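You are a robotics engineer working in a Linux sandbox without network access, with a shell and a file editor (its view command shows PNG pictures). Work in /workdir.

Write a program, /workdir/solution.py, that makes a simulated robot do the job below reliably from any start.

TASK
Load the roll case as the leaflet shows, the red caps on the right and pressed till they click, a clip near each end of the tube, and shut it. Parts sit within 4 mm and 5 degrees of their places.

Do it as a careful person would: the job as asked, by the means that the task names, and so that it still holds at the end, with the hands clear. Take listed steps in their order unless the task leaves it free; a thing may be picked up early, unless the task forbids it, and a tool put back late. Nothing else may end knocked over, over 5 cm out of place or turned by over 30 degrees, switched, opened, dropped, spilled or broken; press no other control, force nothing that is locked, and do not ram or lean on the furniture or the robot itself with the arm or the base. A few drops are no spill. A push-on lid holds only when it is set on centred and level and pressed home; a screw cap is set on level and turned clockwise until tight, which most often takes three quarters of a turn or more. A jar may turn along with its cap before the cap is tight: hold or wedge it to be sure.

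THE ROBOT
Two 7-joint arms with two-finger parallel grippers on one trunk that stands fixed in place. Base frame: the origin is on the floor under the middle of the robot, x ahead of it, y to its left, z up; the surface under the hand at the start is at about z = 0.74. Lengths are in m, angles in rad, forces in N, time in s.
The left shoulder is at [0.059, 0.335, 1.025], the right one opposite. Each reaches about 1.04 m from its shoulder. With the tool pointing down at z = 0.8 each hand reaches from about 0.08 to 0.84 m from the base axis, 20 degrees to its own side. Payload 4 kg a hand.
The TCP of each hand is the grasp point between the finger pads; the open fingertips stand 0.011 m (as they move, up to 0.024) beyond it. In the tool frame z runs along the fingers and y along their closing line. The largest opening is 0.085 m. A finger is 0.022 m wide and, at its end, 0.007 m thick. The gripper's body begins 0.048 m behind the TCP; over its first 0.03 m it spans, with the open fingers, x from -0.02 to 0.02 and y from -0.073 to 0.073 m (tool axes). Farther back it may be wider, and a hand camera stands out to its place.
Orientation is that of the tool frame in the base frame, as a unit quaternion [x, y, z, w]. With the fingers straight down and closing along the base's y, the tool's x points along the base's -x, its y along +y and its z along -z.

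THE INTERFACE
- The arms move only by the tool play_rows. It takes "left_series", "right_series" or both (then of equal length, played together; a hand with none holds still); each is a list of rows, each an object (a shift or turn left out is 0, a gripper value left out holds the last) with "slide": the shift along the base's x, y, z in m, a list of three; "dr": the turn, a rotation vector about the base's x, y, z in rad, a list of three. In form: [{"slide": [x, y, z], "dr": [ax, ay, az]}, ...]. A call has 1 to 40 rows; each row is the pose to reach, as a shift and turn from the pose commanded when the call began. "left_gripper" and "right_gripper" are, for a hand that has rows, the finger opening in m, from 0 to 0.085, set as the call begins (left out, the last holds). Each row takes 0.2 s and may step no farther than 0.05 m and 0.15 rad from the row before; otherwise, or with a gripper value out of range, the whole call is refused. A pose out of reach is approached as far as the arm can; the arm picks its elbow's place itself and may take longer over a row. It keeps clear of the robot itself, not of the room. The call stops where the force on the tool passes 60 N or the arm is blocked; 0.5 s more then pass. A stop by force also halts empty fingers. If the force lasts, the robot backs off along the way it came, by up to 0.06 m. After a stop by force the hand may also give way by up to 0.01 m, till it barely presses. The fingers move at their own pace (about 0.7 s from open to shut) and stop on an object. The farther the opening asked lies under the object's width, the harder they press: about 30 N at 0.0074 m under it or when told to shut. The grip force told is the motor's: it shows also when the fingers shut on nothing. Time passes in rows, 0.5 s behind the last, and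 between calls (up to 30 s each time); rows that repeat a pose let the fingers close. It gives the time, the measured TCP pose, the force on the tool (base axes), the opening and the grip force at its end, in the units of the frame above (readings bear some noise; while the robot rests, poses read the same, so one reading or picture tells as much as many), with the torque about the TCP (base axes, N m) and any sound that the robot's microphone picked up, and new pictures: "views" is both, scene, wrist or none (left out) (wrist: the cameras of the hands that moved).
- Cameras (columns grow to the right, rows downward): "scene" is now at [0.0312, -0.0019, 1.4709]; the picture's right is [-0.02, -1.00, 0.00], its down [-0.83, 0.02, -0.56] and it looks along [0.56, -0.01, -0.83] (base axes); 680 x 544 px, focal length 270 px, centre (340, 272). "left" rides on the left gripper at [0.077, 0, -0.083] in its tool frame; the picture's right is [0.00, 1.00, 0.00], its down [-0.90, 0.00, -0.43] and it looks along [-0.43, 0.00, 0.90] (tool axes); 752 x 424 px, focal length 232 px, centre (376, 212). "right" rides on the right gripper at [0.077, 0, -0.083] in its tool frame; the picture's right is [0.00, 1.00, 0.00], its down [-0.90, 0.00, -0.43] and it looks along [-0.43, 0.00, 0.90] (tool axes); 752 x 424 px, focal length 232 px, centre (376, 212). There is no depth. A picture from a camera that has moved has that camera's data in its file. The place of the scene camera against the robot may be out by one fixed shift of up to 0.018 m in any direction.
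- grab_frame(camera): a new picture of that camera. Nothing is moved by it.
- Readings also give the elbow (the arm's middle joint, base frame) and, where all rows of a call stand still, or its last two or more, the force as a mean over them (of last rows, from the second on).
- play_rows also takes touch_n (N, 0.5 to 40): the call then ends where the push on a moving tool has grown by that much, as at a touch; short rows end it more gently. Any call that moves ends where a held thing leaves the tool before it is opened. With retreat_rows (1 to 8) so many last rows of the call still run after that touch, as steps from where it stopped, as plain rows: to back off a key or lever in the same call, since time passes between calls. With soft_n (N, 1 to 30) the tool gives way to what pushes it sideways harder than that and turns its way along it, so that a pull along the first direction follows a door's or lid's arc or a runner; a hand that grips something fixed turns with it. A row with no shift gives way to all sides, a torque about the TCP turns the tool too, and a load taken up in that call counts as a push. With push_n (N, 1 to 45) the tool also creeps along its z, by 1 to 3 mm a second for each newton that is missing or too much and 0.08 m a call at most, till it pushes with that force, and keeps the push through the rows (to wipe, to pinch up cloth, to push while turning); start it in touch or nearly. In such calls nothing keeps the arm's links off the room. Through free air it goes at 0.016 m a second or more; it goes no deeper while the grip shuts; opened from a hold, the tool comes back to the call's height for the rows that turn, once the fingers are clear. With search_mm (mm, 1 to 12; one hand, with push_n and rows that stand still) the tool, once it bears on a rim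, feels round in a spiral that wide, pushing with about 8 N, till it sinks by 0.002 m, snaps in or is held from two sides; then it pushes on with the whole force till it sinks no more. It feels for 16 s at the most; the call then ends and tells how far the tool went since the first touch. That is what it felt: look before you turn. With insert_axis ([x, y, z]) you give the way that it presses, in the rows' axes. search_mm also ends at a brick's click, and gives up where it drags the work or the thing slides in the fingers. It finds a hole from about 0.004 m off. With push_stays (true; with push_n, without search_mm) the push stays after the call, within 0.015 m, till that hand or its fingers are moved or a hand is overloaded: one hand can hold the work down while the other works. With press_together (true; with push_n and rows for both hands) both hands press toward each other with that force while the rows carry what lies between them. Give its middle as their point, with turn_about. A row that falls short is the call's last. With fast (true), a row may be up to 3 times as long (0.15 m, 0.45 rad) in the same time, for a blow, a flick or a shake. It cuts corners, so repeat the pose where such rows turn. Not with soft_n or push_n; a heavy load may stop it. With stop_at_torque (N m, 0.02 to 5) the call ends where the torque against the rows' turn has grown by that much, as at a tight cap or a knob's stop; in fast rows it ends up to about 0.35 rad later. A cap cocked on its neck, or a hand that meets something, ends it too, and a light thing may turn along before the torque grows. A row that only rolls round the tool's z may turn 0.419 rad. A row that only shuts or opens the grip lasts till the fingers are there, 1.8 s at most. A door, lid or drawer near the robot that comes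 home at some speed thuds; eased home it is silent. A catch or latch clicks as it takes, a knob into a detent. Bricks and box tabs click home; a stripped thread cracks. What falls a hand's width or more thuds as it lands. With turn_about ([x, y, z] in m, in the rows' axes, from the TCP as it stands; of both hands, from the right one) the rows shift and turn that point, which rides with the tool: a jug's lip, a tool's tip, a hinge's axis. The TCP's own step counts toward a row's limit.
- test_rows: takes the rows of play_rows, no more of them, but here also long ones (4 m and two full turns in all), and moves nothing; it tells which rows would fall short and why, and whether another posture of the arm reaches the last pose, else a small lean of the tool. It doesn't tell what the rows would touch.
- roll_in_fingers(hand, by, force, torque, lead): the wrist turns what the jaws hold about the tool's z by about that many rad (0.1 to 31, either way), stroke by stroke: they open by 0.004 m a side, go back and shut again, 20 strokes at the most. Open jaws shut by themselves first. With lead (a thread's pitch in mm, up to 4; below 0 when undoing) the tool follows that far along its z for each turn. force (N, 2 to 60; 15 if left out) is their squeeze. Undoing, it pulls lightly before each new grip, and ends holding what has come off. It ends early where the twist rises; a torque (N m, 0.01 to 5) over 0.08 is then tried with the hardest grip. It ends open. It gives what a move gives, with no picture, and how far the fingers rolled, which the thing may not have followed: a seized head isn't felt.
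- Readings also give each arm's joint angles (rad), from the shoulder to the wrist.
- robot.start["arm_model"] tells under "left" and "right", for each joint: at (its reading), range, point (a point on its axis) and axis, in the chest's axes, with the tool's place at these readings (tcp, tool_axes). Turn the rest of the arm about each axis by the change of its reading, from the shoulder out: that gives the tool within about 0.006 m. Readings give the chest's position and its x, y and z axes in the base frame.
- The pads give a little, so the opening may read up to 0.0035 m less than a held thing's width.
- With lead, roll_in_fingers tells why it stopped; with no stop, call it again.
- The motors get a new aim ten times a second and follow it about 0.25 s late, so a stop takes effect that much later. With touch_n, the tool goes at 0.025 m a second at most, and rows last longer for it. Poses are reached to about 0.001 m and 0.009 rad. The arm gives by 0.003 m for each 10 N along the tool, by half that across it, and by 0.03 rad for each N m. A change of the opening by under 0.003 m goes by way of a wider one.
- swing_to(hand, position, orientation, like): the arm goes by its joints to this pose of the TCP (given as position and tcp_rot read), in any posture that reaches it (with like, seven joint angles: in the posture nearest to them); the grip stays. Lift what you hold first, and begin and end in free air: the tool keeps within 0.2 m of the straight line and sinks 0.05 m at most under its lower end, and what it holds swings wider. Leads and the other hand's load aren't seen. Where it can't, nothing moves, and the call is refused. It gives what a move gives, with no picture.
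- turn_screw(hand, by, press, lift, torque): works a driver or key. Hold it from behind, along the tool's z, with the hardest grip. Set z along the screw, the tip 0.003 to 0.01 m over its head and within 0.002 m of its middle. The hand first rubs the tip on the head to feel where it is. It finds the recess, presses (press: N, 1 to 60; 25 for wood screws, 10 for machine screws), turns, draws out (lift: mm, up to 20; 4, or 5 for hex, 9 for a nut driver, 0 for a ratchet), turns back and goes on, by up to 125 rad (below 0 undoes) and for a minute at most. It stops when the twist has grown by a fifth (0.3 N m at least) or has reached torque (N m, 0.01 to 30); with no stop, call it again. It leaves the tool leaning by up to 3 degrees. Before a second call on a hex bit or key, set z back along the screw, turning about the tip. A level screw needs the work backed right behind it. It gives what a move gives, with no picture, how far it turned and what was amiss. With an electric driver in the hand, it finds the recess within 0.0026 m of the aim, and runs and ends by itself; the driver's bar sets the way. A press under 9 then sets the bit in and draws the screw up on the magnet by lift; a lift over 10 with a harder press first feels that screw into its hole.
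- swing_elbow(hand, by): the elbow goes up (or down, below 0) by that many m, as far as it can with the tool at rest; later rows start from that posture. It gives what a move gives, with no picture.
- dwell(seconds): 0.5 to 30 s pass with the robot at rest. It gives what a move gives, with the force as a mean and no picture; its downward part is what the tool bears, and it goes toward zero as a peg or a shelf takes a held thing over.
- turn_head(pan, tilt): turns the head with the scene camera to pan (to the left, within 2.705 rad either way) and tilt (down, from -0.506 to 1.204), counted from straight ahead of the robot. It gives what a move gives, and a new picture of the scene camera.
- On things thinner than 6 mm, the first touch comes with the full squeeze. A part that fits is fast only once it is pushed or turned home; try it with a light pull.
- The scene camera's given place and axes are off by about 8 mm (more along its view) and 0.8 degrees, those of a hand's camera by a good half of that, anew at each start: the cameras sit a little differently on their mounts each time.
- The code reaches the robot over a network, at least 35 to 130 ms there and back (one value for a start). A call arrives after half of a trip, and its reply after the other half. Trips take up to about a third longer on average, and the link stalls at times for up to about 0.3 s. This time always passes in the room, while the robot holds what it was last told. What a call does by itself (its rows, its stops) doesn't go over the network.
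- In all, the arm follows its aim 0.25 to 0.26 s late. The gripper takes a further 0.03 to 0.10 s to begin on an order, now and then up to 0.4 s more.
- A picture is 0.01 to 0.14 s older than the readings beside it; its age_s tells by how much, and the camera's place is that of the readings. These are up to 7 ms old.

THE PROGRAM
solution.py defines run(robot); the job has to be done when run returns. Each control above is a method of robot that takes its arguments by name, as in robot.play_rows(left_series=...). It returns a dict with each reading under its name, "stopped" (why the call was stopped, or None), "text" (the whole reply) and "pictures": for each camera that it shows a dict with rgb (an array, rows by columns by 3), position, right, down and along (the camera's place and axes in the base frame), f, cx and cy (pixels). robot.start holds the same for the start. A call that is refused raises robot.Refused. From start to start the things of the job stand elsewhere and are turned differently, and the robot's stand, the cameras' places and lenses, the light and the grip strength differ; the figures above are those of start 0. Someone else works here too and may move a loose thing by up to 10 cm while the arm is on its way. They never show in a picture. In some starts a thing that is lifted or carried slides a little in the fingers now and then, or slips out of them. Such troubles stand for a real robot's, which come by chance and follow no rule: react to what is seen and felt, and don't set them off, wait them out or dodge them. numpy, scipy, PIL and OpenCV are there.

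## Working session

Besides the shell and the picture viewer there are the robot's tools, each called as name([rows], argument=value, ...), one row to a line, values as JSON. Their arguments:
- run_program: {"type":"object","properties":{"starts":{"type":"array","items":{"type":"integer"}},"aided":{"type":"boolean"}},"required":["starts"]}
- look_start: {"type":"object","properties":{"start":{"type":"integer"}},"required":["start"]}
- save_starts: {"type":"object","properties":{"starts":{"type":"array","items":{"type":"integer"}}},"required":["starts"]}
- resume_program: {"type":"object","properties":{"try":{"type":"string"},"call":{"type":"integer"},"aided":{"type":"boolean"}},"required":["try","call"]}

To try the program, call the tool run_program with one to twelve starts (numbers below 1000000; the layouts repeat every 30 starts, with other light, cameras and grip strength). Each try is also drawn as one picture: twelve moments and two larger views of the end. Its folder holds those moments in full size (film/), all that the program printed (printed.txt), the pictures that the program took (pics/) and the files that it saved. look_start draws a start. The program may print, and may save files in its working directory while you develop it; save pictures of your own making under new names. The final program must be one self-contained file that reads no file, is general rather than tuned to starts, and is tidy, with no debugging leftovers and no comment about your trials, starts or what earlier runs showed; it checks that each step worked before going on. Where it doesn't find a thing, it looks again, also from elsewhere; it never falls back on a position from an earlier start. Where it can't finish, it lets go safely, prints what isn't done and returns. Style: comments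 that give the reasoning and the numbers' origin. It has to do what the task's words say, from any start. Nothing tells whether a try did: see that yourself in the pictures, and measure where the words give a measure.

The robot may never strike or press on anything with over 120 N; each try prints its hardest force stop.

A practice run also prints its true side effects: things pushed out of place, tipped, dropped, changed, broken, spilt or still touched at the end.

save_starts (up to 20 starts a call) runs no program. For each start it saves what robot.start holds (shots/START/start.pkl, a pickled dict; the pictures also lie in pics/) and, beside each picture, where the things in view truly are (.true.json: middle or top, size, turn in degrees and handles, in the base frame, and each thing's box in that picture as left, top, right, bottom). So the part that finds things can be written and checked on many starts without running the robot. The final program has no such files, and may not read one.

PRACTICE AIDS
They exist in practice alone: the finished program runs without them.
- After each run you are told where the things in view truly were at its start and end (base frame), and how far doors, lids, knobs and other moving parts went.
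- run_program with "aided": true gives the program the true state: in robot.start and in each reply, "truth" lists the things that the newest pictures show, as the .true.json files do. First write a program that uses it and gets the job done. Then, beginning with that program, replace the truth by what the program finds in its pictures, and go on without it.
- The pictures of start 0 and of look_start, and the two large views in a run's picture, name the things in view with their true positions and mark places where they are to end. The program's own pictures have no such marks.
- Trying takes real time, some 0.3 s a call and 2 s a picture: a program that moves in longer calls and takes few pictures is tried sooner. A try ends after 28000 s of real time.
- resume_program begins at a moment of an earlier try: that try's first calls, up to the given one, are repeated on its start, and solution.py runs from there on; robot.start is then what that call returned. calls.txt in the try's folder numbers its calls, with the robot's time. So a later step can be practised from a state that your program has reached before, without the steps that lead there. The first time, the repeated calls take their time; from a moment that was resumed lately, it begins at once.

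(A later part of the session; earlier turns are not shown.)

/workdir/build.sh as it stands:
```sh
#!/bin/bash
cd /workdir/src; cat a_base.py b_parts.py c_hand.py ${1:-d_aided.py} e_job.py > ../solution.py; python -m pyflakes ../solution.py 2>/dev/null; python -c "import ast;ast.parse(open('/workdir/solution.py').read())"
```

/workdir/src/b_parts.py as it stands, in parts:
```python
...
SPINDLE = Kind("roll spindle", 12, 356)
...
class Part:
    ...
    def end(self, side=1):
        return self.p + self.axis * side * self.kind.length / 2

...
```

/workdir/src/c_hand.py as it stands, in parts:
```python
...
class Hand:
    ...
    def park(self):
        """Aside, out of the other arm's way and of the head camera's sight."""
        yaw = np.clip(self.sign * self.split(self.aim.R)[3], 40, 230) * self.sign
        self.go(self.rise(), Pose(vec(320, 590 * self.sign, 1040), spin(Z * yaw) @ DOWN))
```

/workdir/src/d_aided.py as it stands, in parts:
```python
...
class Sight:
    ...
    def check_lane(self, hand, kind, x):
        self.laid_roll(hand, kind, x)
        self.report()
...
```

```bash
cd /workdir; cat src/c_hand.py src/d_aided.py
```

```text
# ---------------------------------------------------------------- the arms

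class Hand:
    """One arm with its gripper and camera."""

    def __init__(self, robot, side, reading):
        self.robot, self.side, self.reading = robot, side, reading
        self.sign = 1 if side == "left" else -1
        self.shoulder = vec(59, 335 * self.sign, 1025)
        self.aim = self.pose                # where the tool was last asked to be
        self.mount = np.zeros(6)            # the camera's error on its mount
        self.heard = ""

    @property
    def pose(self):
        return Pose(1000 * np.array(self.reading[self.side + "_position"]),
                    Rotation.from_quat(self.reading[self.side + "_tcp_rot"]).as_matrix())

    @property
    def gap(self):
        return 1000 * self.reading[self.side + "_finger_gap"]

    @property
    def force(self):
        return np.array(self.reading[self.side + "_ft_force"])

    def split(self, R):
        """R as (lean, yaw). The last joint allows about 30 degrees of yaw one way and 300
        the other, mirrored between the arms, so the yaw is counted within that range."""
        axis = np.cross(-Z, R[:, 2])
        lean = axis / max(norm(axis), 1e-9) * math.degrees(math.atan2(norm(axis), -R[2, 2]))
        yaw = heading((spin(-lean) @ R @ DOWN)[:, 0])
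        return np.append(lean, self.sign * ((self.sign * yaw + 45) % 360 - 45))

    def path(self, way, step, about):
        """Poses row by row through the waypoints; the spot `about` (tool axes) goes straight."""
        poses, last = [], self.aim
        for goal in way:
            a, b = self.split(last.R), self.split(goal.R)
            p, q = last.world(about), goal.world(about)
            angle = math.radians(norm(b[:3] - a[:3]) + abs(b[3] - a[3]))
            count = math.ceil(max(1, angle / 0.14, (norm(q - p) + angle * norm(about)) / step))
            for share in np.arange(1, count + 1) / count:
                c = a + (b - a) * share
                poses.append(placing(about, p + (q - p) * share, spin(c[:3]) @ spin(Z * c[3]) @ DOWN))
            last = goal
        return poses

    def series(self, poses, origin):
        return {self.side + "_series": [
            {"slide": ((pose.p - origin.p) / 1000).tolist(),
             "dr": np.radians(spin_of(pose.R @ origin.R.T)).tolist()} for pose in poses]}

    def play(self, poses, origin, **options):
        """One call of rows. Tells whether it ran to its end."""
        reply = self.robot.play_rows(**self.series(poses, origin), **options)
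        self.reading.update(reply)
        self.heard += " ".join(line for line in reply["text"].splitlines() if line.startswith("heard"))
        LOG(self, poses[-1], reply)
        stop = reply["stopped"] or ""
        if stop or "out of reach" in reply["text"]:
            self.aim = self.pose
            if "as much as was asked" not in stop:
                raise Trouble(f"the {self.side} hand stopped short: {stop or 'out of reach'}")
        return not stop

    def go(self, *way, grip=None, step=45, touch=None, hold=0, about=np.zeros(3)):
        """Move through the waypoints. False if a touch (in N) ended the move early."""
        poses = self.path(way, step, about)
        poses += poses[-1:] * hold
        options = {} if touch is None else {"touch_n": touch}
        if grip is not None:
            options[self.side + "_gripper"] = grip / 1000
        for first in range(0, len(poses), 20):      # 20 rows keep a call's turn under 180 degrees
            rows = poses[first:first + 20]
            if not self.play(rows, self.aim, **options):
                return False
            self.aim = rows[-1]
        return True

    def grip(self, opening):
        self.go(self.aim, grip=opening)

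    def settle(self, about=np.zeros(3), within=0.8):
        """Friction in the joints leaves the tool a few mm off; ask again for what is missing.
        The correction stays in force for the moves that follow."""
        for _ in range(4):
            if norm(self.aim.world(about) - self.pose.world(about)) < within:
                break
            self.play([self.aim] * 2, self.pose)

    def stretch(self, pose):
        """How far the wrist, 310 mm behind the TCP, is from the middle of its range (mm).
        It can be 245 to 735 mm from the shoulder."""
        return abs(norm(pose.back(310).p - self.shoulder) - 490)

    def can(self, *way):
        """Whether the arm can follow the waypoints from where it is."""
        if any(self.stretch(pose) > 232 for pose in way):
            return False
        poses = self.path(way, 150, np.zeros(3))
        poses = [poses[k] for k in np.unique(np.linspace(0, len(poses) - 1, 40).round().astype(int))]
        reply = self.robot.test_rows(**self.series(poses, self.aim))
        LOGTEST(self, way, reply)
        return not reply.get(self.side + " hand would fall short")

    def choose(self, ways):
        """The first of several lists of waypoints that the arm can follow."""
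        for way in ways:
            if self.can(*way):
                return way
        raise Trouble(f"out of the {self.side} hand's reach")

    def rise(self, height=TABLE + 190):
        """The pose straight above the present one at which it is safe to travel."""
        return self.aim.moved(Z * max(0.0, height - self.aim.p[2]))

    def park(self):
        """Aside, out of the other arm's way and of the head camera's sight."""
        yaw = np.clip(self.sign * self.split(self.aim.R)[3], 40, 230) * self.sign
        self.go(self.rise(), Pose(vec(320, 590 * self.sign, 1040), spin(Z * yaw) @ DOWN))


import pickle
STATE = {'prev': {}, 'n': 0}
def things(reply):
    return reply.get('truth') or []
def LOG(hand, goal, reply):
    P = hand.pose
    ex = [l[:150] for l in reply['text'].split('\n') if not l.startswith(('time_s', 'left_', 'right_', 'chest', 'head pan'))]
    near = ''
    if hand.gap > 3 and reply[hand.side + '_finger_force'] > 8:
        c = [t for t in things(reply) if 'tray' not in t['name'] and 'case' not in t['name']]
        c = [(norm((P.local(1000 * np.array(t['centre'])) - [0, 0, 15]) * [0.1, 1, 1]), k, t) for k, t in enumerate(c)]
        if c:
            t = min(c)[2]
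            near = f" HOLD {t['name'][-8:]} {P.local(1000 * np.array(t['centre'])).round(1)} t{t['tilt']}"
    print(f"{hand.side[0]} {reply['time_s']:.1f} {goal.p.round(0)} e{(P.p - goal.p).round(1)} F{reply[hand.side + '_ft_force']} g{hand.gap:.1f} el{reply[hand.side + '_elbow'][2]:.2f}{near}", *ex)
def LOGTEST(hand, way, reply):
    r = reply.get(hand.side + " hand would fall short")
    if r: print('   test', hand.side, way[-1].p.round(0), r[:140])

EYE = Pose(vec(77, 0, -83), np.column_stack([Y, spin(Y * -25.5) @ -X, spin(Y * -25.5) @ Z]))

class Sight:
    def __init__(self, robot, left, right):
        self.robot, self.left, self.right = robot, left, right
        self.all = None
    def snap(self, cam, tag):
        r = self.robot.grab_frame(camera=cam)
        self.all = things(r)
        STATE['n'] += 1
        p = dict(r['pictures'][cam]); p['truth'] = self.all; p['tag'] = tag; p['cam'] = cam
        p['tools'] = {h.side: (h.pose.p, h.pose.R, h.gap) for h in (self.left, self.right)}
        pickle.dump(p, open(f"p{STATE['n']:03d}_{cam}_{tag}.pkl", 'wb'))
        for t in self.all:
            if t['name'] == 'roll case':
                c = Pose(vec(1000 * t['centre'][0], 1000 * t['centre'][1], TABLE), spin(Z * (t['yaw'] + 90)))
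                if hasattr(self, 'case') and norm(c.p - self.case.p) > 0.5: print('   CASE MOVED', c.p - self.case.p)
                self.case = c
        return self.all
    def parts(self, kind):
        out = []
        for t in self.all:
            if t['name'] == kind.name:
                a = spin(Z * (t['yaw'] + 90)) @ spin(Y * (t['tilt'] - 90)) @ X
                out.append(Part(kind, 1000 * np.array(t['centre']), a if kind.length > 100 or t['tilt'] > 45 else -Z))
        return out
    def loose(self, kind):
        c = [q for q in self.parts(kind) if q.p[2] < TABLE + 30 or q.p[2] < TABLE + 90 and abs(self.case.local(q.p)[1]) > 200]
        if not c: raise Trouble('no ' + kind.name)
        return c
    def survey(self):
        self.snap('scene', 'survey')
        print('case', self.case.p, heading(self.case.R[:, 0]))
        for hand in (self.right, self.left):
            for x, y, z, yaw, lean in ((-20, 0, 110, 0, 0), (-40, 30, 70, 30, 10), (-10, -50, 120, 90, 0), (-50, 20, 90, 150, 0), (-20, 0, 60, 90, 20)):
                pose = Pose(self.case.at(x, y * hand.sign, z + 30), self.case.R @ spin(Y * -lean) @ spin(Z * yaw * hand.sign) @ DOWN)
                if hand.can(pose):
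                    hand.go(pose)
                    self.snap(hand.side, 'cal')
            hand.park()
    def rod(self, hand, kind, hover):
        self.snap('scene', 'rod')
        part = max(self.loose(kind), key=lambda q: q.p[1])
        print('ROD', kind.name, part.p)
        for k in range(3):
            pose = hover(part)
            side = pose.moved(pose.R[:, 1] * (60 if pose.R[1, 1] * hand.sign > 0 else -60))
            hand.go(side); self.snap(hand.side, 'rodside')
            hand.go(pose); self.snap(hand.side, 'rodtop')
            self.snap('scene', 'rod2')
            new = min(self.loose(kind), key=lambda q: norm(q.p - part.p))
            if norm(new.p - part.p) < 3: return new
            print('   MOVED', kind.name, new.p - part.p)
            part = new
    def held_rod(self, holder, observer, held):
        part = held.out_of(holder.pose).toward(-Y * holder.sign)
        target = part.end() - part.axis * 45
        ways = []
        for lean in (35, 25, 15):
            for swing in (25, 10):
                R = self.case.R @ spin(Y * -lean) @ spin(Z * (90 - swing) * observer.sign) @ DOWN
                pose = placing(EYE.p, target + self.case.R @ vec(-165, 0, 50), R)
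                ways.append([observer.rise(), pose.moved(Z * 40), pose])
        observer.go(*observer.choose(ways))
        self.snap(observer.side, 'held')
        self.snap('scene', 'held')
        c = [q for q in self.parts(held.kind) if norm(q.p - part.p) < 80]
        if not c: raise Trouble('not held')
        p = holder.pose.local(c[0].p) * vec(1, 0, 1)
        axis = unit(p - Z * 15) if held.kind is SPINDLE else held.axis
        print('   INHAND', held.kind.name, held.p.round(1), p.round(1), axis.round(3))
        observer.go(observer.aim.moved(Z * 60 + Y * 150 * observer.sign))
        return Part(held.kind, p, axis)
    def laid_roll(self, hand, kind, x):
        hand.go(placing(Z * 190, self.case.at(x, 0, CRADLE_Z), across(self.case.R[:, 1], -25 if x > 50 else -10)), grip=85)
        self.snap(hand.side, 'laid')
        q = self.parts(kind)[0]
        print('   LAID', self.case.local(q.p).round(1))
        return q
    def report(self):
        for k in (PAPER, FOIL, FILM, SPINDLE, CAP, TUBE, CLIP):
            print('   AT', k.name, [self.case.local(q.p).round(1).tolist() for q in self.parts(k) if q.p[2] > TABLE + 30])
    def check_lane(self, hand, kind, x):
        self.laid_roll(hand, kind, x)
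        self.report()
    def check_tube(self, hand):
        hand.go(placing(Z * 190, self.case.at(-60, 0, CRADLE_Z), across(self.case.R[:, 1] * -1, 0)), grip=85)
        self.snap(hand.side, 'tube'); self.snap('scene', 'final')
        self.report()
    def fitting(self, hand, kind, lean):
        self.snap('scene', 'fit')
        part = max(self.loose(kind), key=lambda q: q.p[1] * hand.sign)
        print('FIT', kind.name, part.p)
        for dy in (50, -30):
            R = spin(Z * 60 * hand.sign) @ DOWN
            hand.go(Pose(part.p + vec(20, dy * hand.sign, 110), R)); self.snap(hand.side, 'fit')
        new = min(self.loose(kind), key=lambda q: norm(q.p - part.p))
        if norm(new.p - part.p) > 3: print('   MOVED', kind.name, new.p - part.p)
        part = new
        others = [q.p for k in (CAP, CLIP) for q in self.parts(k) if norm(q.p - part.p) > 5]
        out = []
        for yaw in range(-20, 290, 15):
            if abs(part.axis[2]) < 0.5:
                R = across(part.axis if yaw > 90 else -part.axis); pose = placing(Z * 17, part.p, R)
            else:
                R = spin(Z * yaw * hand.sign) @ spin(Y * -lean) @ DOWN
                pose = placing(vec(4, 0, 19) if lean else Z * 20, part.p + Z * (2 if lean else 0), R)
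            body = self.case.local(pose.world([(77, 0, -83), (100, 25, -70), (100, -25, -70), (0, 55, -30), (0, -55, -30), (0, 25, 20), (0, -25, 20)]))
            if ((abs(body[:, 0]) < 125) & (abs(body[:, 1]) < 200) & (body[:, 2] < 85)).any(): continue
            tips = pose.world([(0, 22, 15), (0, -22, 15)])
            room = min([norm((t - o)[:2]) for t in tips for o in others] + [40])
            out.append((abs(yaw - 90) / 20 - room + max(0, hand.stretch(pose) - 170), yaw, pose))
        return part, [o[2] for o in sorted(out, key=lambda o: o[:2])]
    def still_there(self, hand, part):
        self.snap(hand.side, 'hover')
        new = min(self.loose(part.kind), key=lambda q: norm(q.p - part.p))
        if norm(new.p - part.p) > 3: print('   MOVED LATE', part.kind.name, new.p - part.p); raise Trouble('moved')
    def held_fitting(self, hand, held):
        self.snap(hand.side, 'heldfit')
        q = min(self.parts(held.kind), key=lambda q: norm(q.p - hand.pose.p))
        print('   INHAND', held.kind.name, held.p.round(1), hand.pose.local(q.p).round(1))
```

```bash
cd /workdir; cat src/e_job.py; cat dev/geo.py dev/up.py
```

```text
# ---------------------------------------------------------------- the job

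class Job:
    def __init__(self, robot):
        reading = dict(robot.start)
        self.left, self.right = Hand(robot, "left", reading), Hand(robot, "right", reading)
        self.sight = Sight(robot, self.left, self.right)

    @property
    def case(self):
        return self.sight.case

    def in_case(self, x, y, z, axis, lean, depth):
        """Tool pose across the case's y axis, with the point `depth` beyond the TCP at x, y, z."""
        return placing(Z * depth, self.case.at(x, y, z), across(axis * self.case.R[:, 1], axis * -lean))

    def take(self, hand, pose, opening, kind):
        """Close on a part from the hover in front of it. A slight early touch is put up with."""
        hand.go(pose.back(30), grip=opening)
        hand.settle()
        if not hand.go(pose, touch=4):
            short = norm(hand.pose.p - pose.p)
            hand.go(hand.aim.back(2))
            if short > 9:
                raise Trouble(f"the fingers met something above the {kind.name}")
        hand.grip(0)
        if abs(hand.gap - kind.width) > 3.5:
            raise Trouble(f"the fingers missed the {kind.name}")

    def pick_rod(self, hand, kind):
        """Pick a roll or the tube at its middle, a spindle next to its head. Gives it in tool axes."""
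        depth = 11 if kind.width > 20 else 15
        shift = 30 - kind.length / 2 if kind is SPINDLE else 0
        hand.go(hand.rise(), grip=85)

        def grasps(part):
            for lean in (0, 12, -12, 24, -24, 32, -32, 40, -40):
                for axis in [part.axis] if kind is SPINDLE else [part.toward(-X).axis, part.toward(X).axis]:
                    pose = placing(Z * depth, part.p + part.axis * shift, across(axis, lean))
                    if hand.stretch(pose) < 215:
                        yield [pose.back(110 if shift else 170), pose]

        part = self.sight.rod(hand, kind, lambda part: hand.choose(grasps(part))[0])
        pose = hand.choose(grasps(part))[1]
        self.take(hand, pose, kind.width + (22 if kind.width > 20 else 13), kind)
        held = part.within(hand.pose).toward(X)
        hand.go(hand.aim.back(30), hand.aim.back(30).moved(Z * 90))
        return Part(kind, held.p * vec(1, 0, 1), unit(held.axis * vec(1, 0, 1)))

    def show(self, held):
        """The left hand holds a rod before the lid, for the right camera to see how it sits."""
        axis = -self.case.R[:, 1]
        pose = carrying(held, self.case.at(10, held.kind.length / 2 - 110, 145), axis, 0)
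        front = pose.moved(self.case.R @ vec(-70, self.case.local(held.out_of(self.left.aim).p)[1] - 68, 0))
        self.left.go(*([front] if held.kind is SPINDLE else []), pose, about=held.p)
        return self.sight.held_rod(self.left, self.right, held)

    def lay_roll(self, kind, x):
        hand = self.left
        held = self.show(self.pick_rod(hand, kind))
        # No finger fits between the back roll and the back wall: that roll is set on the
        # front slope of its cradle by a leaning hand, and rolls home.
        x, z, lean = (x - 10, CRADLE_Z + 6, 35) if x > 50 else (x, CRADLE_Z, 15)

        def above(height):
            return carrying(held, self.case.at(x, 0, z + height), -self.case.R[:, 1], lean)

        hand.go(above(70))
        hand.settle()
        hand.go(above(-1), touch=3)
        if norm(hand.pose.p - above(0).p) > 7:
            raise Trouble(f"the {kind.name} did not go down into its cradle")
        hand.grip(kind.width + 8)
        hand.go(hand.aim.back(70))

    def take_roll(self, kind, x):
        """The right hand grips a roll in its lane. Gives the roll in tool axes."""
        hand = self.right
        lean = 52 if x > 50 else 25
        roll = self.sight.laid_roll(hand, kind, x)
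        pose = self.in_case(x - 1, -35, CRADLE_Z, 1, lean, 16)
        hand.go(pose.back(80), grip=46)
        self.take(hand, pose, 46, kind)
        return Part(kind, vec(hand.pose.local(roll.p)[0], 0, 16), X), lean

    def thread_spindle(self, kind, x):
        left, right = self.left, self.right
        right.park()
        held = self.show(self.pick_rod(left, SPINDLE))

        def feed(depth, lean):
            # Head high at first, to clear the roll tray and the leaflet's stand.
            slope = min(6, math.degrees(7 / max(depth, 1)))
            axis = self.case.R @ spin(X * slope) @ -Y
            return carrying(held, self.case.at(x, WALL, 57) + axis * (depth - SPINDLE.length / 2), axis, lean)

        depths = (12, 30, 80, 140, 220, SPINDLE.length / 2 - held.p[0] + 158)
        depths = depths[:-1] + (held.end()[0] - 20,)
        way = left.choose([feed(-10, lean).moved(Z * 60), feed(-10, lean)] + [feed(d, lean) for d in depths]
                          for lean in ((25, 35, 15) if x > 50 else (15, 25, 0)))
        left.go(*way[:2])
        roll, lean = self.take_roll(kind, x)

        def roll_at(z):
            return carrying(roll, self.case.at(x, 0, z), self.case.R[:, 1], -lean)

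        # Lifted this far, the core's bottom leads the tip over the right slot's bottom.
        right.go(roll_at(55), step=10)
        right.settle()
        left.settle(about=held.end(), within=1.5)
        if not left.go(*way[2:], touch=8):
            raise Trouble("the spindle did not slide through the roll")
        left.grip(28)
        left.go(left.aim.back(45))

        def behind(y, z):
            return self.in_case(x, y + 11, z, -1, 25, 18)

        left.go(behind(WALL + 65, 90), behind(WALL + 65, 49), grip=8)
        if not left.go(behind(WALL + HEAD + 3, 49), touch=8):
            raise Trouble("the spindle did not pass the right wall")
        right.go(roll_at(CRADLE_Z + 1.5), step=6)
        left.go(behind(WALL + HEAD - 2, 47), touch=3)
        left.go(left.aim.moved(self.case.R @ vec(0, 10, 0)), left.rise())
        right.grip(46)
        right.go(right.aim.back(80))
        self.sight.check_lane(right, kind, x)

    def pick_fitting(self, hand, kind, lean):
        hand.go(hand.rise(), grip=85)
        part, grasps = self.sight.fitting(hand, kind, lean)
        pose = hand.choose([pose.back(90), pose] for pose in grasps)[1]
        hand.go(pose.back(90))
        self.sight.still_there(hand, part)
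        self.take(hand, pose, kind.width + 11, kind)
        held = part.within(hand.pose)
        hand.go(hand.aim.moved(Z * 90))
        return Part(kind, held.p * vec(1, 0, 1), unit(held.axis * vec(1, 0, 1)))

    def press_cap(self, x):
        left, right = self.left, self.right
        held = self.pick_fitting(right, CAP, 28)
        left.go(left.rise(), self.in_case(x, WALL + HEAD + 25, 120, -1, 25, 18), grip=8)
        left.go(self.in_case(x, WALL + HEAD + 25, 47, -1, 25, 18))
        left.go(self.in_case(x, WALL + HEAD + 9, 47, -1, 25, 18), touch=2.5)

        def cap_at(short, lean):
            return carrying(held, self.case.at(x, -WALL - 11 - short, SLOT_Z), self.case.R[:, 1], lean)

        way = right.choose([cap_at(70, lean).moved(Z * 110), cap_at(28, lean).moved(Z * 60), cap_at(24, lean), cap_at(-4, lean)]
                           for lean in (0, -15, -30, 15))
        right.go(*way[:3])
        right.settle(about=held.p)
        self.sight.held_fitting(right, held)
        right.heard = ""
        right.go(way[3], touch=14)
        for _ in range(3):
            if "snap" not in right.heard and norm(right.force) < 20:
                right.go(right.aim.moved(self.case.R[:, 1] * 2.5), hold=1)
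        if "snap" not in right.heard:
            raise Trouble("the cap did not click")
        left.go(left.aim.moved(self.case.R @ vec(0, 15, 0)))
        right.grip(36)
        right.go(right.aim.back(50))
        left.go(left.rise())

    def fit_tube(self):
        left, right = self.left, self.right
        left.park()
        tube = self.pick_rod(right, TUBE)
        axis = self.case.R[:, 1]
        station = self.case.at(-110, -130, 185)
        for side in (1, -1):
            right.go(carrying(tube, station - axis * 170, axis * side, 0))
            clip = self.pick_fitting(left, CLIP, 0)
            right.go(carrying(tube, station, axis * side, 0))
            tube = self.sight.held_rod(right, left, tube)
            part = tube.out_of(right.pose).toward(axis)

            def clip_at(y, lean):
                return carrying(clip, part.p + part.axis * y, -part.axis, lean)

            way = left.choose([clip_at(240, lean).moved(Z * 40), clip_at(175, lean), clip_at(158, lean), clip_at(CLIP_Y, lean)]
                              for lean in (0, 30, -30))
            left.go(*way[:2])
            left.settle(about=clip.p, within=0.6)
            self.sight.held_fitting(left, clip)
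            if not left.go(way[2], touch=4, step=5):
                raise Trouble("the clip did not go on")
            left.go(way[3], step=15)
            left.settle(about=clip.p)
            left.grip(34)
            left.go(left.aim.moved(part.axis * 90))
        tube = self.sight.held_rod(right, left, tube)
        left.park()

        def above(height):
            return carrying(tube, self.case.at(POCKET_X, 0, POCKET_Z + height), -self.case.R[:, 1], 0)

        right.go(above(60), above(28))
        right.settle()
        right.go(above(-1), touch=3)
        right.grip(24)
        right.go(right.aim.back(80))
        self.sight.check_tube(right)

    def shut_lid(self):
        """The lid's edge rides loosely between the fingers: the far one tips it over the top,
        the near one lets it down."""
        def edge(hand, y, angle, offset, reach=15):
            lean = 32 + 16 * (1 - angle / LID_OPEN)
            point = HINGE + Y * y + spin(Y * angle) @ (-X * LID)
            pose = self.in_case(*point, -hand.sign, lean, 22 - reach)
            return pose.moved(self.case.R @ spin(Y * -lean) @ X * offset)

        def way(hand, y):
            arc = ((112, -12), (104, -21), (96, -21), (88, -16), (75, 0), (60, 10), (45, 16), (30, 16), (15, 16), (6, 16), (1, 16))
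            return ([edge(hand, y, 112, -12, -45)] + [edge(hand, y, *spot) for spot in arc]
                    + [edge(hand, y, 0, 16, -25)])

        hand = self.right
        hand.go(hand.rise(TABLE + 340), grip=45)
        poses = hand.choose(way(hand, y) for y in (-70, 0, 70))
        hand.heard = ""
        hand.go(poses[0])
        hand.go(poses[1], touch=4)
        hand.go(*poses[2:-3], step=12)
        hand.go(*poses[-3:], step=5)
        hand.park()

    def run(self):
        self.left.park()
        self.right.park()
        self.sight.survey()
        for kind, x in LANES:
            self.lay_roll(kind, x)
            self.thread_spindle(kind, x)
        for _, x in LANES:
            self.press_cap(x)
        self.fit_tube()
        self.shut_lid()


def run(robot):
    Job(robot).run()
import numpy as np,pickle,json,cv2
from PIL import Image
A=np.array
def load(f):
    if f.endswith('.pkl'): return pickle.load(open(f,'rb'))
    p={k:(A(v) if isinstance(v,list) else v) for k,v in json.load(open(f[:-4]+'.json')).items()}; p['rgb']=A(Image.open(f).convert('RGB')); return p
def ray(p,u,v):
    d=p['along']+p['right']*(u-p['cx'])/p['f']+p['down']*(v-p['cy'])/p['f']; return d/np.linalg.norm(d)
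def tri(obs):
    M=np.zeros((3,3));b=np.zeros(3)
    for p,u,v in obs:
        d=ray(p,u,v);Q=np.eye(3)-np.outer(d,d);M+=Q;b+=Q@p['position']
    return np.linalg.solve(M,b)
def proj(p,X):
    d=A(X)-p['position']; z=d@p['along']
    return np.stack([p['cx']+p['f']*(d@p['right'])/z,p['cy']+p['f']*(d@p['down'])/z],-1)
def warp(p,o,ex,ey,w,h):
    g=o+np.arange(w)[None,:,None]*ex+np.arange(h)[:,None,None]*ey
    uv=proj(p,g).astype(np.float32)-0.5
    return cv2.remap(p['rgb'],uv[...,0],uv[...,1],cv2.INTER_CUBIC)
from scipy.spatial.transform import Rotation as Rot
def rz(deg): return Rot.from_euler('z',deg,degrees=True).as_matrix()
def fix(p,c):
    M=np.c_[p['right'],p['down'],p['along']];q=dict(p);q['position']=p['position']+M@c[:3]/1000
    M=M@Rot.from_rotvec(c[3:6]/1000).as_matrix();q['right'],q['down'],q['along']=M.T;return q
def ortho(p,O,Y,o,ex,ey,w,h,s=4,grid=10,gam=0.7):
    """o,w,h in mm in frame (O,Y); ex,ey unit; s px/mm"""
    o=A(o,float);ex=A(ex,float);ey=A(ey,float)
    im=warp(p,O+Y@o/1000,Y@ex/1000/s,Y@ey/1000/s,int(w*s),int(h*s))
    im=(255*(im/255.)**gam).astype(np.uint8)
    for ax,(e,n) in enumerate(((ex,w),(ey,h))):
        k=int(np.argmax(abs(e)));a=o[k];sg=e[k]
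        for v in range(-1000,1000,grid):
            t=(v-a)*sg*s
            if 0<=t<n*s:
                t=int(round(t))
                if ax==0:
                    im[::7,t:t+1]=(0,255,255); cv2.putText(im,str(v),(t+1,10),0,0.33,(255,255,0))
                else:
                    im[t:t+1,::7]=(0,255,255); cv2.putText(im,str(v),(0,t-1),0,0.33,(255,255,0))
    return im
def show(ims,cols=1,out='/workdir/dev/a.png'):
    w=max(i.shape[1] for i in ims);h=max(i.shape[0] for i in ims)
    W=Image.new('RGB',(w*cols,h*((len(ims)+cols-1)//cols)))
    for k,i in enumerate(ims): W.paste(Image.fromarray(i),(w*(k%cols),h*(k//cols)))
    W.save(out)
def truth(s):
    T={}
    for c in ('scene','left','right'):
        for t in json.load(open(f'/workdir/shots/{s}/pics/000_{c}.true.json'))['things']:
            T[(t['name'],tuple(t['centre']))]=t
    return list(T.values())
import sys
from PIL import Image
# up.py out scale rot cols files...
out,sc,ro,cols=sys.argv[1],float(sys.argv[2]),int(sys.argv[3]),int(sys.argv[4])
ims=[]
for f in sys.argv[5:]:
    box=None
    if ':' in f: f,b=f.split(':'); box=[int(v) for v in b.split(',')]
    im=Image.open(f).convert('RGB')
    if box: im=im.crop(box)
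    im=im.rotate(ro,expand=True); ims.append(im.resize((int(im.width*sc),int(im.height*sc)),Image.LANCZOS))
w=max(i.width for i in ims);h=max(i.height for i in ims)
W=Image.new('RGB',(w*cols,h*((len(ims)+cols-1)//cols)))
for k,i in enumerate(ims): W.paste(i,(w*(k%cols),h*(k//cols)))
W.save(out)
```

View /workdir/start0/pics/000_scene.png

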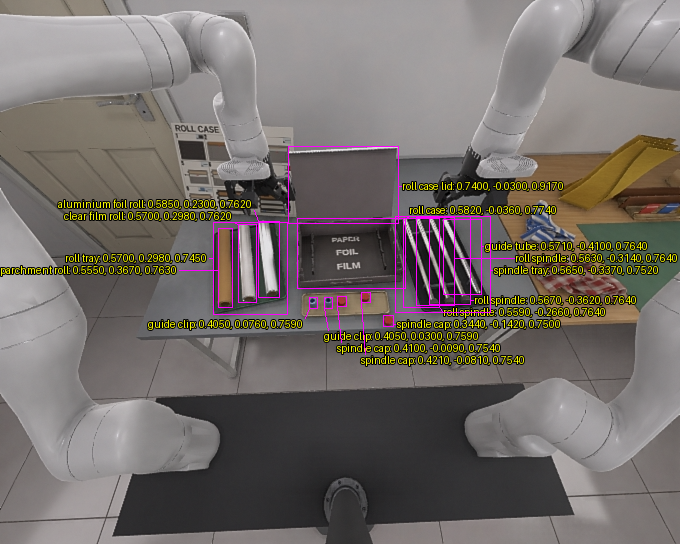

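```bash
cd /workdir; cat runs/018_start0/printed.txt | cut -c1-220 | tail -90; ls runs/018_start0 | head -50; cat shots/0/pics/000_scene.true.json | head -c 3500
```

```text
r 64.3 [ 506. -171.  884.] e[-0.3 -1.9 -0.4] F[-0.6, -0.9, 0.1] g85.1 el1.41 right joints allow a turn about the tool's z of: [2.967, -4.538]
   INHAND parchment roll [-0.5 -0.  11. ] [-0.3  0.  11.7] [ 1.     0.    -0.002]
r 66.4 [ 506. -321.  944.] e[-1.1 -0.3  1.2] F[-0.1, -0.5, -0.4] g85.1 el1.44 right joints allow a turn about the tool's z of: [6.283, -2.443]
l 68.2 [644. -34. 862.] e[ 0.   1.1 -0.3] F[0.7, -0.1, -1.1] g37.5 el1.31 HOLD ent roll [-0.8 -0.2 11.5] t90 left joints allow a turn about the tool's z of: [3.142, -4.712]
l 69.1 [644. -34. 862.] e[0.  0.2 0.1] F[0.4, -0.4, -1.6] g37.5 el1.31 HOLD ent roll [-0.7 -0.5 11. ] t90 left joints allow a turn about the tool's z of: [3.142, -4.712]
l 72.5 [644. -34. 791.] e[-2.2  1.6  0.6] F[0.3, 0.2, -1.3] g37.5 el1.27 HOLD ent roll [-0.4  0.4 10.9] t90 left joints allow a turn about the tool's z of: [3.142, -4.712]
l 74.2 [644. -34. 791.] e[-1.7  1.6  0.7] F[1.6, -0.2, 1.1] g46.4 el1.27 left joints allow a turn about the tool's z of: [3.316, -4.712]
l 75.9 [604. -36. 848.] e[-0.1 -0.2  0.7] F[-0.1, -0.1, -0.1] g46.2 el1.31 left joints allow a turn about the tool's z of: [3.142, -4.712]
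r 78.8 [ 320. -590. 1040.] e[-1.1 -1.3  0.5] F[1.0, -0.2, 0.4] g85.1 el1.38 right joints allow a turn about the tool's z of: [5.76, -1.396]
l 80.5 [604. -36. 930.] e[ 0.9 -0.4 -0.4] F[-0.5, 0.9, 0.3] g84.5 el1.35 left joints allow a turn about the tool's z of: [2.967, -4.712]
ROD roll spindle [ 559. -266.  764.]
l 85.3 [ 405. -192.  874.] e[-1.8 -0.3 -0.3] F[-0.4, 1.1, 0.0] g85.2 el1.32 left joints allow a turn about the tool's z of: [4.712, -2.618]
l 86.3 [ 410. -250.  886.] e[-3.4 -0.5 -0.3] F[-1.0, 0.4, -0.9] g85.2 el1.29 left joints allow a turn about the tool's z of: [4.538, -2.443]
l 87.6 [ 411. -267.  808.] e[-0.4 -0.6 -0.1] F[0.9, -0.4, -0.4] g24.6 el1.24 left joints allow a turn about the tool's z of: [4.538, -2.443]
l 89.4 [ 411. -273.  779.] e[ 0.7 -0.3  0. ] F[0.9, -0.4, 0.7] g24.6 el1.23 left joints allow a turn about the tool's z of: [4.538, -2.443]
l 90.5 [ 411. -273.  779.] e[-0.3  0.   0.2] F[-0.1, 0.2, -0.6] g12.4 el1.22 HOLD  spindle [148.3   0.   15.6] t90 left joints allow a turn about the tool's z of: [4.538, -2.443]
l 91.7 [ 411. -267.  898.] e[-2.2  1.8  0.5] F[-0.5, 0.0, -1.7] g11.4 el1.28 HOLD  spindle [148.6   0.3  18.1] t91 left joints allow a turn about the tool's z of: [4.363, -2.443]
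l 96.2 [584. 181. 900.] e[-0.   0.1  1.9] F[-0.3, -0.5, -0.5] g11.4 el1.35 HOLD  spindle [ 1.487e+02 -1.000e-01  1.840e+01] t91 left joints allow a turn about the tool's z of: [2.443, -5.061]
r 100.3 [ 506. -173.  889.] e[ 1.3 -1.7 -2.2] F[-0.7, -0.8, 0.7] g85.1 el1.40 right joints allow a turn about the tool's z of: [2.967, -3.142]
   INHAND roll spindle [148.3   0.   15.6] [148.8   0.   17.8] [1.    0.    0.019]
r 102.2 [ 506. -323.  949.] e[ 1.1 -1.1 -1.2] F[-0.4, -0.8, 0.3] g85.1 el1.43 right joints allow a turn about the tool's z of: [6.283, -2.443]
l 104.6 [637. 462. 846.] e[ 0.1 -2.   0.5] F[0.5, 0.9, -0.8] g11.4 el1.36 HOLD  spindle [148.4   0.3  17.9] t96 left joints allow a turn about the tool's z of: [2.269, -5.934]
r 106.6 [581. -36. 948.] e[-1.   1.7 -0.4] F[0.4, -0.5, -0.3] g85.1 el1.36 right joints allow a turn about the tool's z of: [4.887, -2.967]
   LAID [78.1  2.3 36. ]
r 108.8 [586. -71. 835.] e[ 0.8 -0.3 -0.9] F[0.0, -0.1, 0.4] g45.7 el1.30 right joints allow a turn about the tool's z of: [2.967, -5.411]
r 109.8 [625. -70. 804.] e[ 0.2 -0.8 -0.5] F[0.0, -0.5, 0.5] g46.4 el1.27 right joints allow a turn about the tool's z of: [3.491, -5.411]
r 110.8 [625. -70. 804.] e[-0.   0.4  0.5] F[-0.3, -0.1, -0.2] g46.4 el1.27 right joints allow a turn about the tool's z of: [3.491, -5.411]
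r 112.5 [649. -69. 786.] e[0.9 0.9 0.6] F[-0.8, 0.3, -0.7] g45.9 el1.25 right joints allow a turn about the tool's z of: [3.491, -5.411]
r 113.5 [649. -69. 786.] e[0.8 0.7 1. ] F[0.3, 0.4, 0.5] g38.0 el1.25 HOLD ent roll [36.5 -0.1 17.6] t90 right joints allow a turn about the tool's z of: [3.491, -5.411]
r 114.4 [650. -70. 805.] e[0.1 0.8 1.9] F[0.7, 0.5, -1.6] g38.0 el1.27 HOLD ent roll [36.  -0.2 17.5] t90 right joints allow a turn about the tool's z of: [3.491, -5.411]
r 115.4 [650. -70. 805.] e[ 0.1 -0.8 -1.1] F[0.0, 0.0, -0.8] g38.0 el1.27 HOLD ent roll [36.6 -0.2 17.4] t90 right joints allow a turn about the tool's z of: [3.491, -5.411]
r 116.3 [650. -70. 805.] e[-0.9  0.3  0.7] F[-0.4, 0.2, -0.7] g38.0 el1.27 HOLD ent roll [36.6  0.2 17.1] t90 right joints allow a turn about the tool's z of: [3.491, -5.411]
r 117.3 [650. -70. 805.] e[ 1.  -0.5 -1. ] F[0.6, 0.0, -1.6] g38.0 el1.27 HOLD ent roll [36.3 -0.3 17.5] t90 right joints allow a turn about the tool's z of: [3.491, -5.411]
r 118.2 [650. -70. 805.] e[0.4 0.6 0.5] F[-0.1, 1.1, -0.6] g38.0 el1.27 HOLD ent roll [36.3  0.  16.9] t90 right joints allow a turn about the tool's z of: [3.491, -5.411]
l 119.2 [637. 462. 846.] e[-0.8 -0.2 -0.2] F[0.2, 0.1, -0.4] g11.4 el1.36 HOLD  spindle [148.1   0.5  18.2] t96 left joints allow a turn about the tool's z of: [2.269, -5.934]
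l 120.1 [637. 462. 846.] e[-0.6  1.3 -0.4] F[0.3, 1.1, -1.1] g11.4 el1.36 HOLD  spindle [148.7   0.5  17.4] t96 left joints allow a turn about the tool's z of: [2.269, -5.934]
l 121.2 [637. 462. 846.] e[1.4 0.6 0.8] F[-0.1, -0.2, -0.8] g11.4 el1.36 HOLD  spindle [149.   -0.2  18.2] t96 left joints allow a turn about the tool's z of: [2.269, -5.934]
l 134.4 [648. 148. 811.] e[-1.4  3.8 -0.2] F[-0.6, 0.0, -1.2] g11.4 el1.32 HOLD  spindle [148.7  -0.   17.4] t91 left joints allow a turn about the tool's z of: [2.793, -5.236]
l 135.4 [648. 148. 811.] e[-1.3  4.  -0.3] F[0.0, -0.5, -0.7] g27.8 el1.32 left joints allow a turn about the tool's z of: [2.793, -5.236]
l 136.3 [629. 148. 852.] e[-0.5  2.5  1.2] F[0.5, -0.1, 0.0] g27.8 el1.35 left joints allow a turn about the tool's z of: [2.793, -5.236]
l 137.6 [645. 204. 805.] e[1.6 1.7 1.1] F[0.6, 0.7, 0.4] g7.5 el1.33 left joints allow a turn about the tool's z of: [2.793, -5.411]
l 140.1 [647. 156. 805.] e[ 1.2 -0.4  1.8] F[0.0, 0.4, 0.3] g7.5 el1.33 left joints allow a turn about the tool's z of: [2.793, -5.236]
r 141.3 [650. -70. 787.] e[-0.6  0.4  0.3] F[-0.4, 0.4, -1.9] g38.0 el1.25 HOLD ent roll [36.5 -0.2 17.1] t90 right joints allow a turn about the tool's z of: [3.491, -5.411]
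l 142.0 [647. 151. 803.] e[0.9 2.2 2. ] F[0.0, 3.5, 0.7] g7.5 el1.32 left joints allow a turn about the tool's z of: [2.793, -5.236]
l 143.4 [647. 151. 930.] e[ 1.4 -0.8 -0.5] F[-0.6, 0.0, 0.4] g7.5 el1.38 left joints allow a turn about the tool's z of: [2.618, -5.061]
r 144.8 [650. -70. 787.] e[-0.3  0.5  0.6] F[1.1, -0.1, -1.0] g46.4 el1.25 right joints allow a turn about the tool's z of: [3.491, -5.411]
r 145.8 [587. -72. 837.] e[-0.3  0.2  0.4] F[0.7, 0.1, 1.0] g46.4 el1.30 right joints allow a turn about the tool's z of: [2.967, -5.411]
r 148.5 [581. -36. 948.] e[ 0.4 -1.5 -0.2] F[-0.1, 0.1, -0.7] g85.0 el1.34 right joints allow a turn about the tool's z of: [4.887, -2.967]
   LAID [79.1  0.2 36. ]
   AT parchment roll [[79.1, 0.2, 36.0]]
   AT aluminium foil roll []
   AT clear film roll []
   AT roll spindle [[78.0, -1.7, 44.0]]
   AT spindle cap []
   AT guide tube []
   AT guide clip []
l 149.9 [647. 151. 930.] e[ 1.5 -0.6 -0.1] F[0.0, 0.3, 0.1] g84.9 el1.37 left joints allow a turn about the tool's z of: [2.618, -5.061]
ROD aluminium foil roll [585. 230. 762.]
l 153.5 [573. 289. 943.] e[1.2 1.7 1.7] F[0.0, 0.9, 0.4] g84.9 el1.38 left joints allow a turn about the tool's z of: [0.873, -6.283]
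l 154.5 [585. 230. 943.] e[1.3 1.7 1.4] F[0.9, -0.2, 0.3] g84.9 el1.37 left joints allow a turn about the tool's z of: [1.047, -6.283]
l 156.2 [585. 230. 803.] e[-0.9  0.  -0.2] F[-0.1, 0.6, 0.4] g59.2 el1.32 left joints allow a turn about the tool's z of: [1.047, -6.283]
l 157.2 [585. 230. 803.] e[0.8 0.4 0.5] F[0.4, -0.6, -0.1] g59.2 el1.32 left joints allow a turn about the tool's z of: [1.047, -6.283]
l 158.1 [585. 230. 803.] e[0.8 0.2 0.4] F[-0.6, 0.1, -0.2] g59.2 el1.32 left joints allow a turn about the tool's z of: [1.047, -6.283]
l 159.1 [585. 230. 803.] e[-0.1  0.1  0.2] F[0.4, -0.3, -0.4] g59.2 el1.32 left joints allow a turn about the tool's z of: [1.047, -6.283]
l 160.8 [585. 230. 773.] e[-0.5 -0.7  1.2] F[0.2, 0.1, 0.3] g59.2 el1.31 left joints allow a turn about the tool's z of: [1.047, -6.283]
l 162.0 [585. 230. 773.] e[-0.5 -0.4  1.5] F[-0.4, 0.9, -0.1] g36.7 el1.31 HOLD oil roll [-0.6  0.3 12.5] t90 left joints allow a turn about the tool's z of: [1.047, -6.283]
l 163.1 [585. 230. 893.] e[-1.8  0.7 -0.3] F[0.2, -0.4, -1.5] g36.7 el1.35 HOLD oil roll [ 0.1  0.3 11.7] t90 left joints allow a turn about the tool's z of: [1.047, -6.283]
l 165.5 [591.   4. 898.] e[ 3.3 69.6 -0.7] F[-3.5, 33.2, -3.5] g36.7 el1.34 HOLD oil roll [-0.2 -0.7 11.9] t84 left hand out of reach, approached as far as the arm can: row 9 (row 9: the arm would meet the other arm; sho
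Traceback (most recent call last):
  File "solution.py", line 639, in run
    Job(robot).run()
    ~~~~~~~~~~~~~~^^
  File "solution.py", line 630, in run
    self.lay_roll(kind, x)
    ~~~~~~~~~~~~~^^^^^^^^^
  File "solution.py", line 454, in lay_roll
    held = self.show(self.pick_rod(hand, kind))
  File "solution.py", line 449, in show
    self.left.go(*([front] if held.kind is SPINDLE else []), pose, about=held.p)
    ~~~~~~~~~~~~^^^^^^^^^^^^^^^^^^^^^^^^^^^^^^^^^^^^^^^^^^^^^^^^^^^^^^^^^^^^^^^^
  File "solution.py", line 205, in go
    if not self.play(rows, self.aim, **options):
           ~~~~~~~~~^^^^^^^^^^^^^^^^^^^^^^^^^^^
  File "solution.py", line 193, in play
    raise Trouble(f"the {self.side} hand stopped short: {stop or 'out of reach'}")
<run_path>.Trouble: the left hand stopped short: out of reach
calls.txt
film
film.png
p001_scene_survey.pkl
p002_right_cal.pkl
p003_right_cal.pkl
p004_right_cal.pkl
p005_right_cal.pkl
p006_right_cal.pkl
p007_left_cal.pkl
p008_left_cal.pkl
p009_left_cal.pkl
p010_left_cal.pkl
p011_left_cal.pkl
p012_scene_rod.pkl
p013_left_rodside.pkl
p014_left_rodtop.pkl
p015_scene_rod2.pkl
p016_right_held.pkl
p017_scene_held.pkl
p018_scene_rod.pkl
p019_left_rodside.pkl
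p020_left_rodtop.pkl
p021_scene_rod2.pkl
p022_right_held.pkl
p023_scene_held.pkl
p024_right_laid.pkl
p025_right_laid.pkl
p026_scene_rod.pkl
p027_left_rodside.pkl
p028_left_rodtop.pkl
p029_scene_rod2.pkl
pics
printed.txt
solution.py
{"time_s": 0.0, "things": [{"name": "roll case", "centre": [0.582, -0.036, 0.774], "size": [0.324, 0.218, 0.068], "yaw": -88.0, "tilt": 0, "foot_top_z": [0.74, 0.808], "box": [297, 218, 405, 288]}, {"name": "clear film roll", "centre": [0.57, 0.298, 0.762], "size": [0.037, 0.037, 0.3], "yaw": -78.0, "tilt": 90, "foot_top_z": [0.744, 0.781], "box": [238, 224, 256, 302]}, {"name": "aluminium foil roll", "centre": [0.585, 0.23, 0.762], "size": [0.037, 0.037, 0.3], "yaw": -78.0, "tilt": 90, "foot_top_z": [0.744, 0.781], "box": [258, 221, 279, 297]}, {"name": "parchment roll", "centre": [0.555, 0.367, 0.763], "size": [0.038, 0.038, 0.3], "yaw": -78.0, "tilt": 90, "foot_top_z": [0.744, 0.782], "box": [218, 228, 232, 307]}, {"name": "roll spindle", "centre": [0.559, -0.266, 0.764], "size": [0.026, 0.026, 0.356], "yaw": -86.0, "tilt": 90, "foot_top_z": [0.75, 0.778], "box": [403, 218, 439, 307]}, {"name": "roll spindle", "centre": [0.563, -0.314, 0.764], "size": [0.026, 0.026, 0.356], "yaw": -86.0, "tilt": 90, "foot_top_z": [0.75, 0.778], "box": [416, 217, 454, 305]}, {"name": "roll spindle", "centre": [0.567, -0.362, 0.764], "size": [0.026, 0.026, 0.356], "yaw": -86.0, "tilt": 90, "foot_top_z": [0.75, 0.778], "box": [429, 216, 470, 304]}, {"name": "guide tube", "centre": [0.571, -0.41, 0.764], "size": [0.014, 0.014, 0.31], "yaw": -86.0, "tilt": 90, "foot_top_z": [0.756, 0.772], "box": [443, 219, 481, 294]}, {"name": "guide clip", "centre": [0.405, 0.076, 0.759], "size": [0.021, 0.022, 0.03], "yaw": -90.0, "tilt": 0, "foot_top_z": [0.744, 0.774], "box":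 [309, 297, 317, 308]}, {"name": "guide clip", "centre": [0.405, 0.03, 0.759], "size": [0.021, 0.022, 0.03], "yaw": -90.0, "tilt": 0, "foot_top_z": [0.744, 0.774], "box": [324, 297, 332, 308]}, {"name": "spindle cap", "centre": [0.41, -0.009, 0.754], "size": [0.026, 0.026, 0.02], "yaw": -163.0, "tilt": 0, "foot_top_z": [0.744, 0.764], "box": [337, 296, 346, 306]}, {"name": "spindle cap", "centre": [0.421, -0.081, 0.754], "size": [0.026, 0.026, 0.02], "yaw": 11.0, "tilt": 0, "foot_top_z": [0.744, 0.764], "box": [361, 292, 370, 302]}, {"name": "spindle cap", "centre": [0.344, -0.142, 0.75], "size": [0.026, 0.026, 0.02], "yaw": 175.0, "tilt": 0, "foot_top_z": [0.74, 0.76], "box": [383, 315, 393, 326]}, {"name": "roll case lid", "centre": [0.74, -0.03, 0.917], "handles": [[0.774, -0.028, 1.017]], "moves": "turns", "axis": [-0.04, 1.0, 0.0], "pivot": [0.694, -0.032, 0.808], "now": 112.0, "shut_open": [0.0, 112.0], "box": [288, 146, 398, 223]}, {"name": "roll tray", "centre": [0.57, 0.298, 0.745], "size": [0.22, 0.33, 0.011], "yaw": -78.0, "tilt": 0, "foot_top_z": [0.74, 0.751], "box": [213, 222, 287, 314]}, {"name": "spindle tray", "centre": [0.565, -0.337, 0.752], "size": [0.21, 0.376, 0.025], "yaw": -86.0, "tilt": 0, "foot_top_z": [0.74, 0.765], "box": [395, 216, 490, 312]}]}
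```

```bash
cd /workdir; python - <<'E'
import re
s=open('src/e_job.py').read()
s=s.replace("""        depths = (12, 30, 80, 140, 220, SPINDLE.length / 2 - held.p[0] + 158)
        depths = depths[:-1] + (held.end()[0] - 20,)
""","""        depths = (12, 30, 80, 140, 220, held.end()[0] - 20)
""")
s=s.replace("""        self.sight.check_lane(right, kind, x)
""","""        self.sight.check_lane(right, kind, x)
        right.park()
""")
open('src/e_job.py','w').write(s)
s=open('src/d_aided.py').read()
s=s.replace("if not l.startswith(('time_s', 'left_', 'right_', 'chest', 'head pan'))]","if not l.startswith(('time_s', 'left_', 'right_', 'chest', 'head pan')) and 'joints allow' not in l]")
open('src/d_aided.py','w').write(s)
E
./build.sh
```

```text
(no output)
```

run_program(starts=[0], aided=true)

```text
start 0: the program crashed; ended at 450 s after 342 calls; force stops 0; side effects: wd cap0 is still touched; picture: runs/019_start0/film.png
truly, at the start (base frame, m): roll case middle [0.582, -0.036, 0.774], turned -88.0 degrees; clear film roll middle [0.57, 0.298, 0.762], turned -78.0 degrees; aluminium foil roll middle [0.585, 0.23, 0.762], turned -78.0 degrees; parchment roll middle [0.555, 0.367, 0.763], turned -78.0 degrees; roll spindle middle [0.559, -0.266, 0.764], turned -86.0 degrees; roll spindle middle [0.563, -0.314, 0.764], turned -86.0 degrees; roll spindle middle [0.567, -0.362, 0.764], turned -86.0 degrees; guide tube middle [0.571, -0.41, 0.764], turned -86.0 degrees; guide clip middle [0.405, 0.076, 0.759], turned -90.0 degrees; guide clip middle [0.405, 0.03, 0.759], turned -90.0 degrees; spindle cap middle [0.41, -0.009, 0.754], turned -163.0 degrees; spindle cap middle [0.421, -0.081, 0.754], turned 11.0 degrees; spindle cap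 middle [0.344, -0.142, 0.75], turned 175.0 degrees; roll case lid middle [0.74, -0.03, 0.917], turned to 112.0 degrees (shut 0.0, open 112.0); roll tray middle [0.57, 0.298, 0.745], turned -78.0 degrees; spindle tray middle [0.565, -0.337, 0.752], turned -86.0 degrees
truly, at the end (base frame, m): roll case middle [0.582, -0.036, 0.774], turned -88.0 degrees; clear film roll middle [0.546, -0.038, 0.777], turned 2.0 degrees; aluminium foil roll middle [0.603, -0.033, 0.777], turned 2.0 degrees; parchment roll middle [0.661, -0.031, 0.777], turned 2.0 degrees; roll spindle middle [0.661, -0.032, 0.784], turned -178.0 degrees; roll spindle middle [0.604, -0.034, 0.784], turned -178.0 degrees; roll spindle middle [0.545, -0.039, 0.784], turned -178.0 degrees; guide tube middle [0.57, -0.408, 0.764], turned -86.0 degrees; guide clip middle [0.405, 0.076, 0.759], turned -90.0 degrees; guide clip middle [0.405, 0.03, 0.759], turned -90.0 degrees; spindle cap middle [0.412, -0.008, 0.845], turned -163.0 degrees; spindle cap middle [0.61, -0.207, 0.784], turned 2.0 degrees; spindle cap middle [0.667, -0.205, 0.784], turned -178.0 degrees; fittings tray middle [0.405, -0.02, 0.745], turned -90.0 degrees; roll tray middle [0.57, 0.298, 0.745], turned -78.0 degrees; roll case lid middle [0.74, -0.03, 0.917], turned to 112.0 degrees (shut 0.0, open 112.0)
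truly, parts that move: roll case lid turns from 0 (shut) to 112 (open) degrees: 112 at the start, 112 to 112 on the way, 112 at the end
790.] e[-0.1 -0.4  0.2] F[0.4, 0.4, 0.5] g25.9 el1.03 HOLD ndle cap [ 4.4  0.2 20. ] t90
   INHAND spindle cap [ 4.7 -0.  20.4] [ 4.4  0.2 20. ]
r 429.8 [ 610. -224.  790.] e[ 1.4 -4.2 -0. ] F[-1.3, -6.4, 2.0] g25.9 el1.03 HOLD ndle cap [ 4.5 -0.3 19.9] t90 heard: snap
l 431.3 [588. 166. 804.] e[0.5 1.3 1.1] F[-0.4, 0.5, 0.2] g7.4 el1.34
r 432.6 [ 610. -224.  790.] e[ 1.3 -2.7  0.2] F[0.0, 0.8, -0.8] g35.8 el1.03
r 433.6 [ 611. -268.  813.] e[ 0.3 -0.5 -0.7] F[-0.5, -0.1, -0.3] g35.8 el1.04
l 434.9 [588. 166. 930.] e[ 1.7 -1.7  0. ] F[0.5, 0.8, -0.2] g7.4 el1.39
r 436.1 [ 611. -268.  930.] e[-0.5  0.2 -0.3] F[0.4, 0.3, -0.2] g85.1 el1.12
FIT spindle cap [410.  -9. 754.]
r 439.1 [430. -59. 864.] e[ 0.9 -1.1  1.7] F[0.5, -1.4, 1.1] g85.1 el1.34
r 440.8 [430.  21. 864.] e[ 1.3 -3.4  2.3] F[0.8, -0.2, 0.5] g85.1 el1.32
r 442.6 [383.  30. 854.] e[ 0.4 -1.   0.6] F[0.5, 0.7, 0.3] g85.1 el1.30
r 444.4 [399.   7. 801.] e[-0.8  0.5  1.7] F[0.3, 0.4, -0.1] g37.1 el1.28
r 445.4 [399.   7. 801.] e[-0.  -0.6 -0.2] F[0.3, 0.2, -0.3] g37.1 el1.28
r 447.1 [407.  -5. 775.] e[-0.2 -1.3 -0.3] F[-0.1, 0.6, 0.2] g37.1 el1.27
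r 448.1 [407.  -5. 775.] e[ 0.6 -1.7  0.1] F[-0.4, -0.5, -0.9] g26.0 el1.27 HOLD ndle cap [ 5.7 -0.1 20.5] t0
r 449.2 [407.  -5. 865.] e[ 2.4 -0.2  0.9] F[0.2, 0.6, 0.2] g26.0 el1.32 HOLD ndle cap [ 5.9  0.3 20.2] t0
l 450.3 [530. 163. 876.] e[13.9  0.8 11.4] F[0.0, -0.5, -0.1] g7.4 el1.40 left hand out of reach, approached as far as the arm can: row 3 (row 3: the arm would meet the other arm; short by 0.016 m and 0.0 rad)
Traceback (most recent call last):
  File "solution.py", line 639, in run
    Job(robot).run()
    ~~~~~~~~~~~~~~^^
  File "solution.py", line 633, in run
    self.press_cap(x)
    ~~~~~~~~~~~~~~^^^
  File "solution.py", line 537, in press_cap
    left.go(left.rise(), self.in_case(x, WALL + HEAD + 25, 120, -1, 25, 18), grip=8)
    ~~~~~~~^^^^^^^^^^^^^^^^^^^^^^^^^^^^^^^^^^^^^^^^^^^^^^^^^^^^^^^^^^^^^^^^^^^^^^^^^
  File "solution.py", line 205, in go
    if not self.play(rows, self.aim, **options):
           ~~~~~~~~~^^^^^^^^^^^^^^^^^^^^^^^^^^^
  File "solution.py", line 193, in play
    raise Trouble(f"the {self.side} hand stopped short: {stop or 'out of reach'}")
<run_path>.Trouble: the left hand stopped short: out of reach
```

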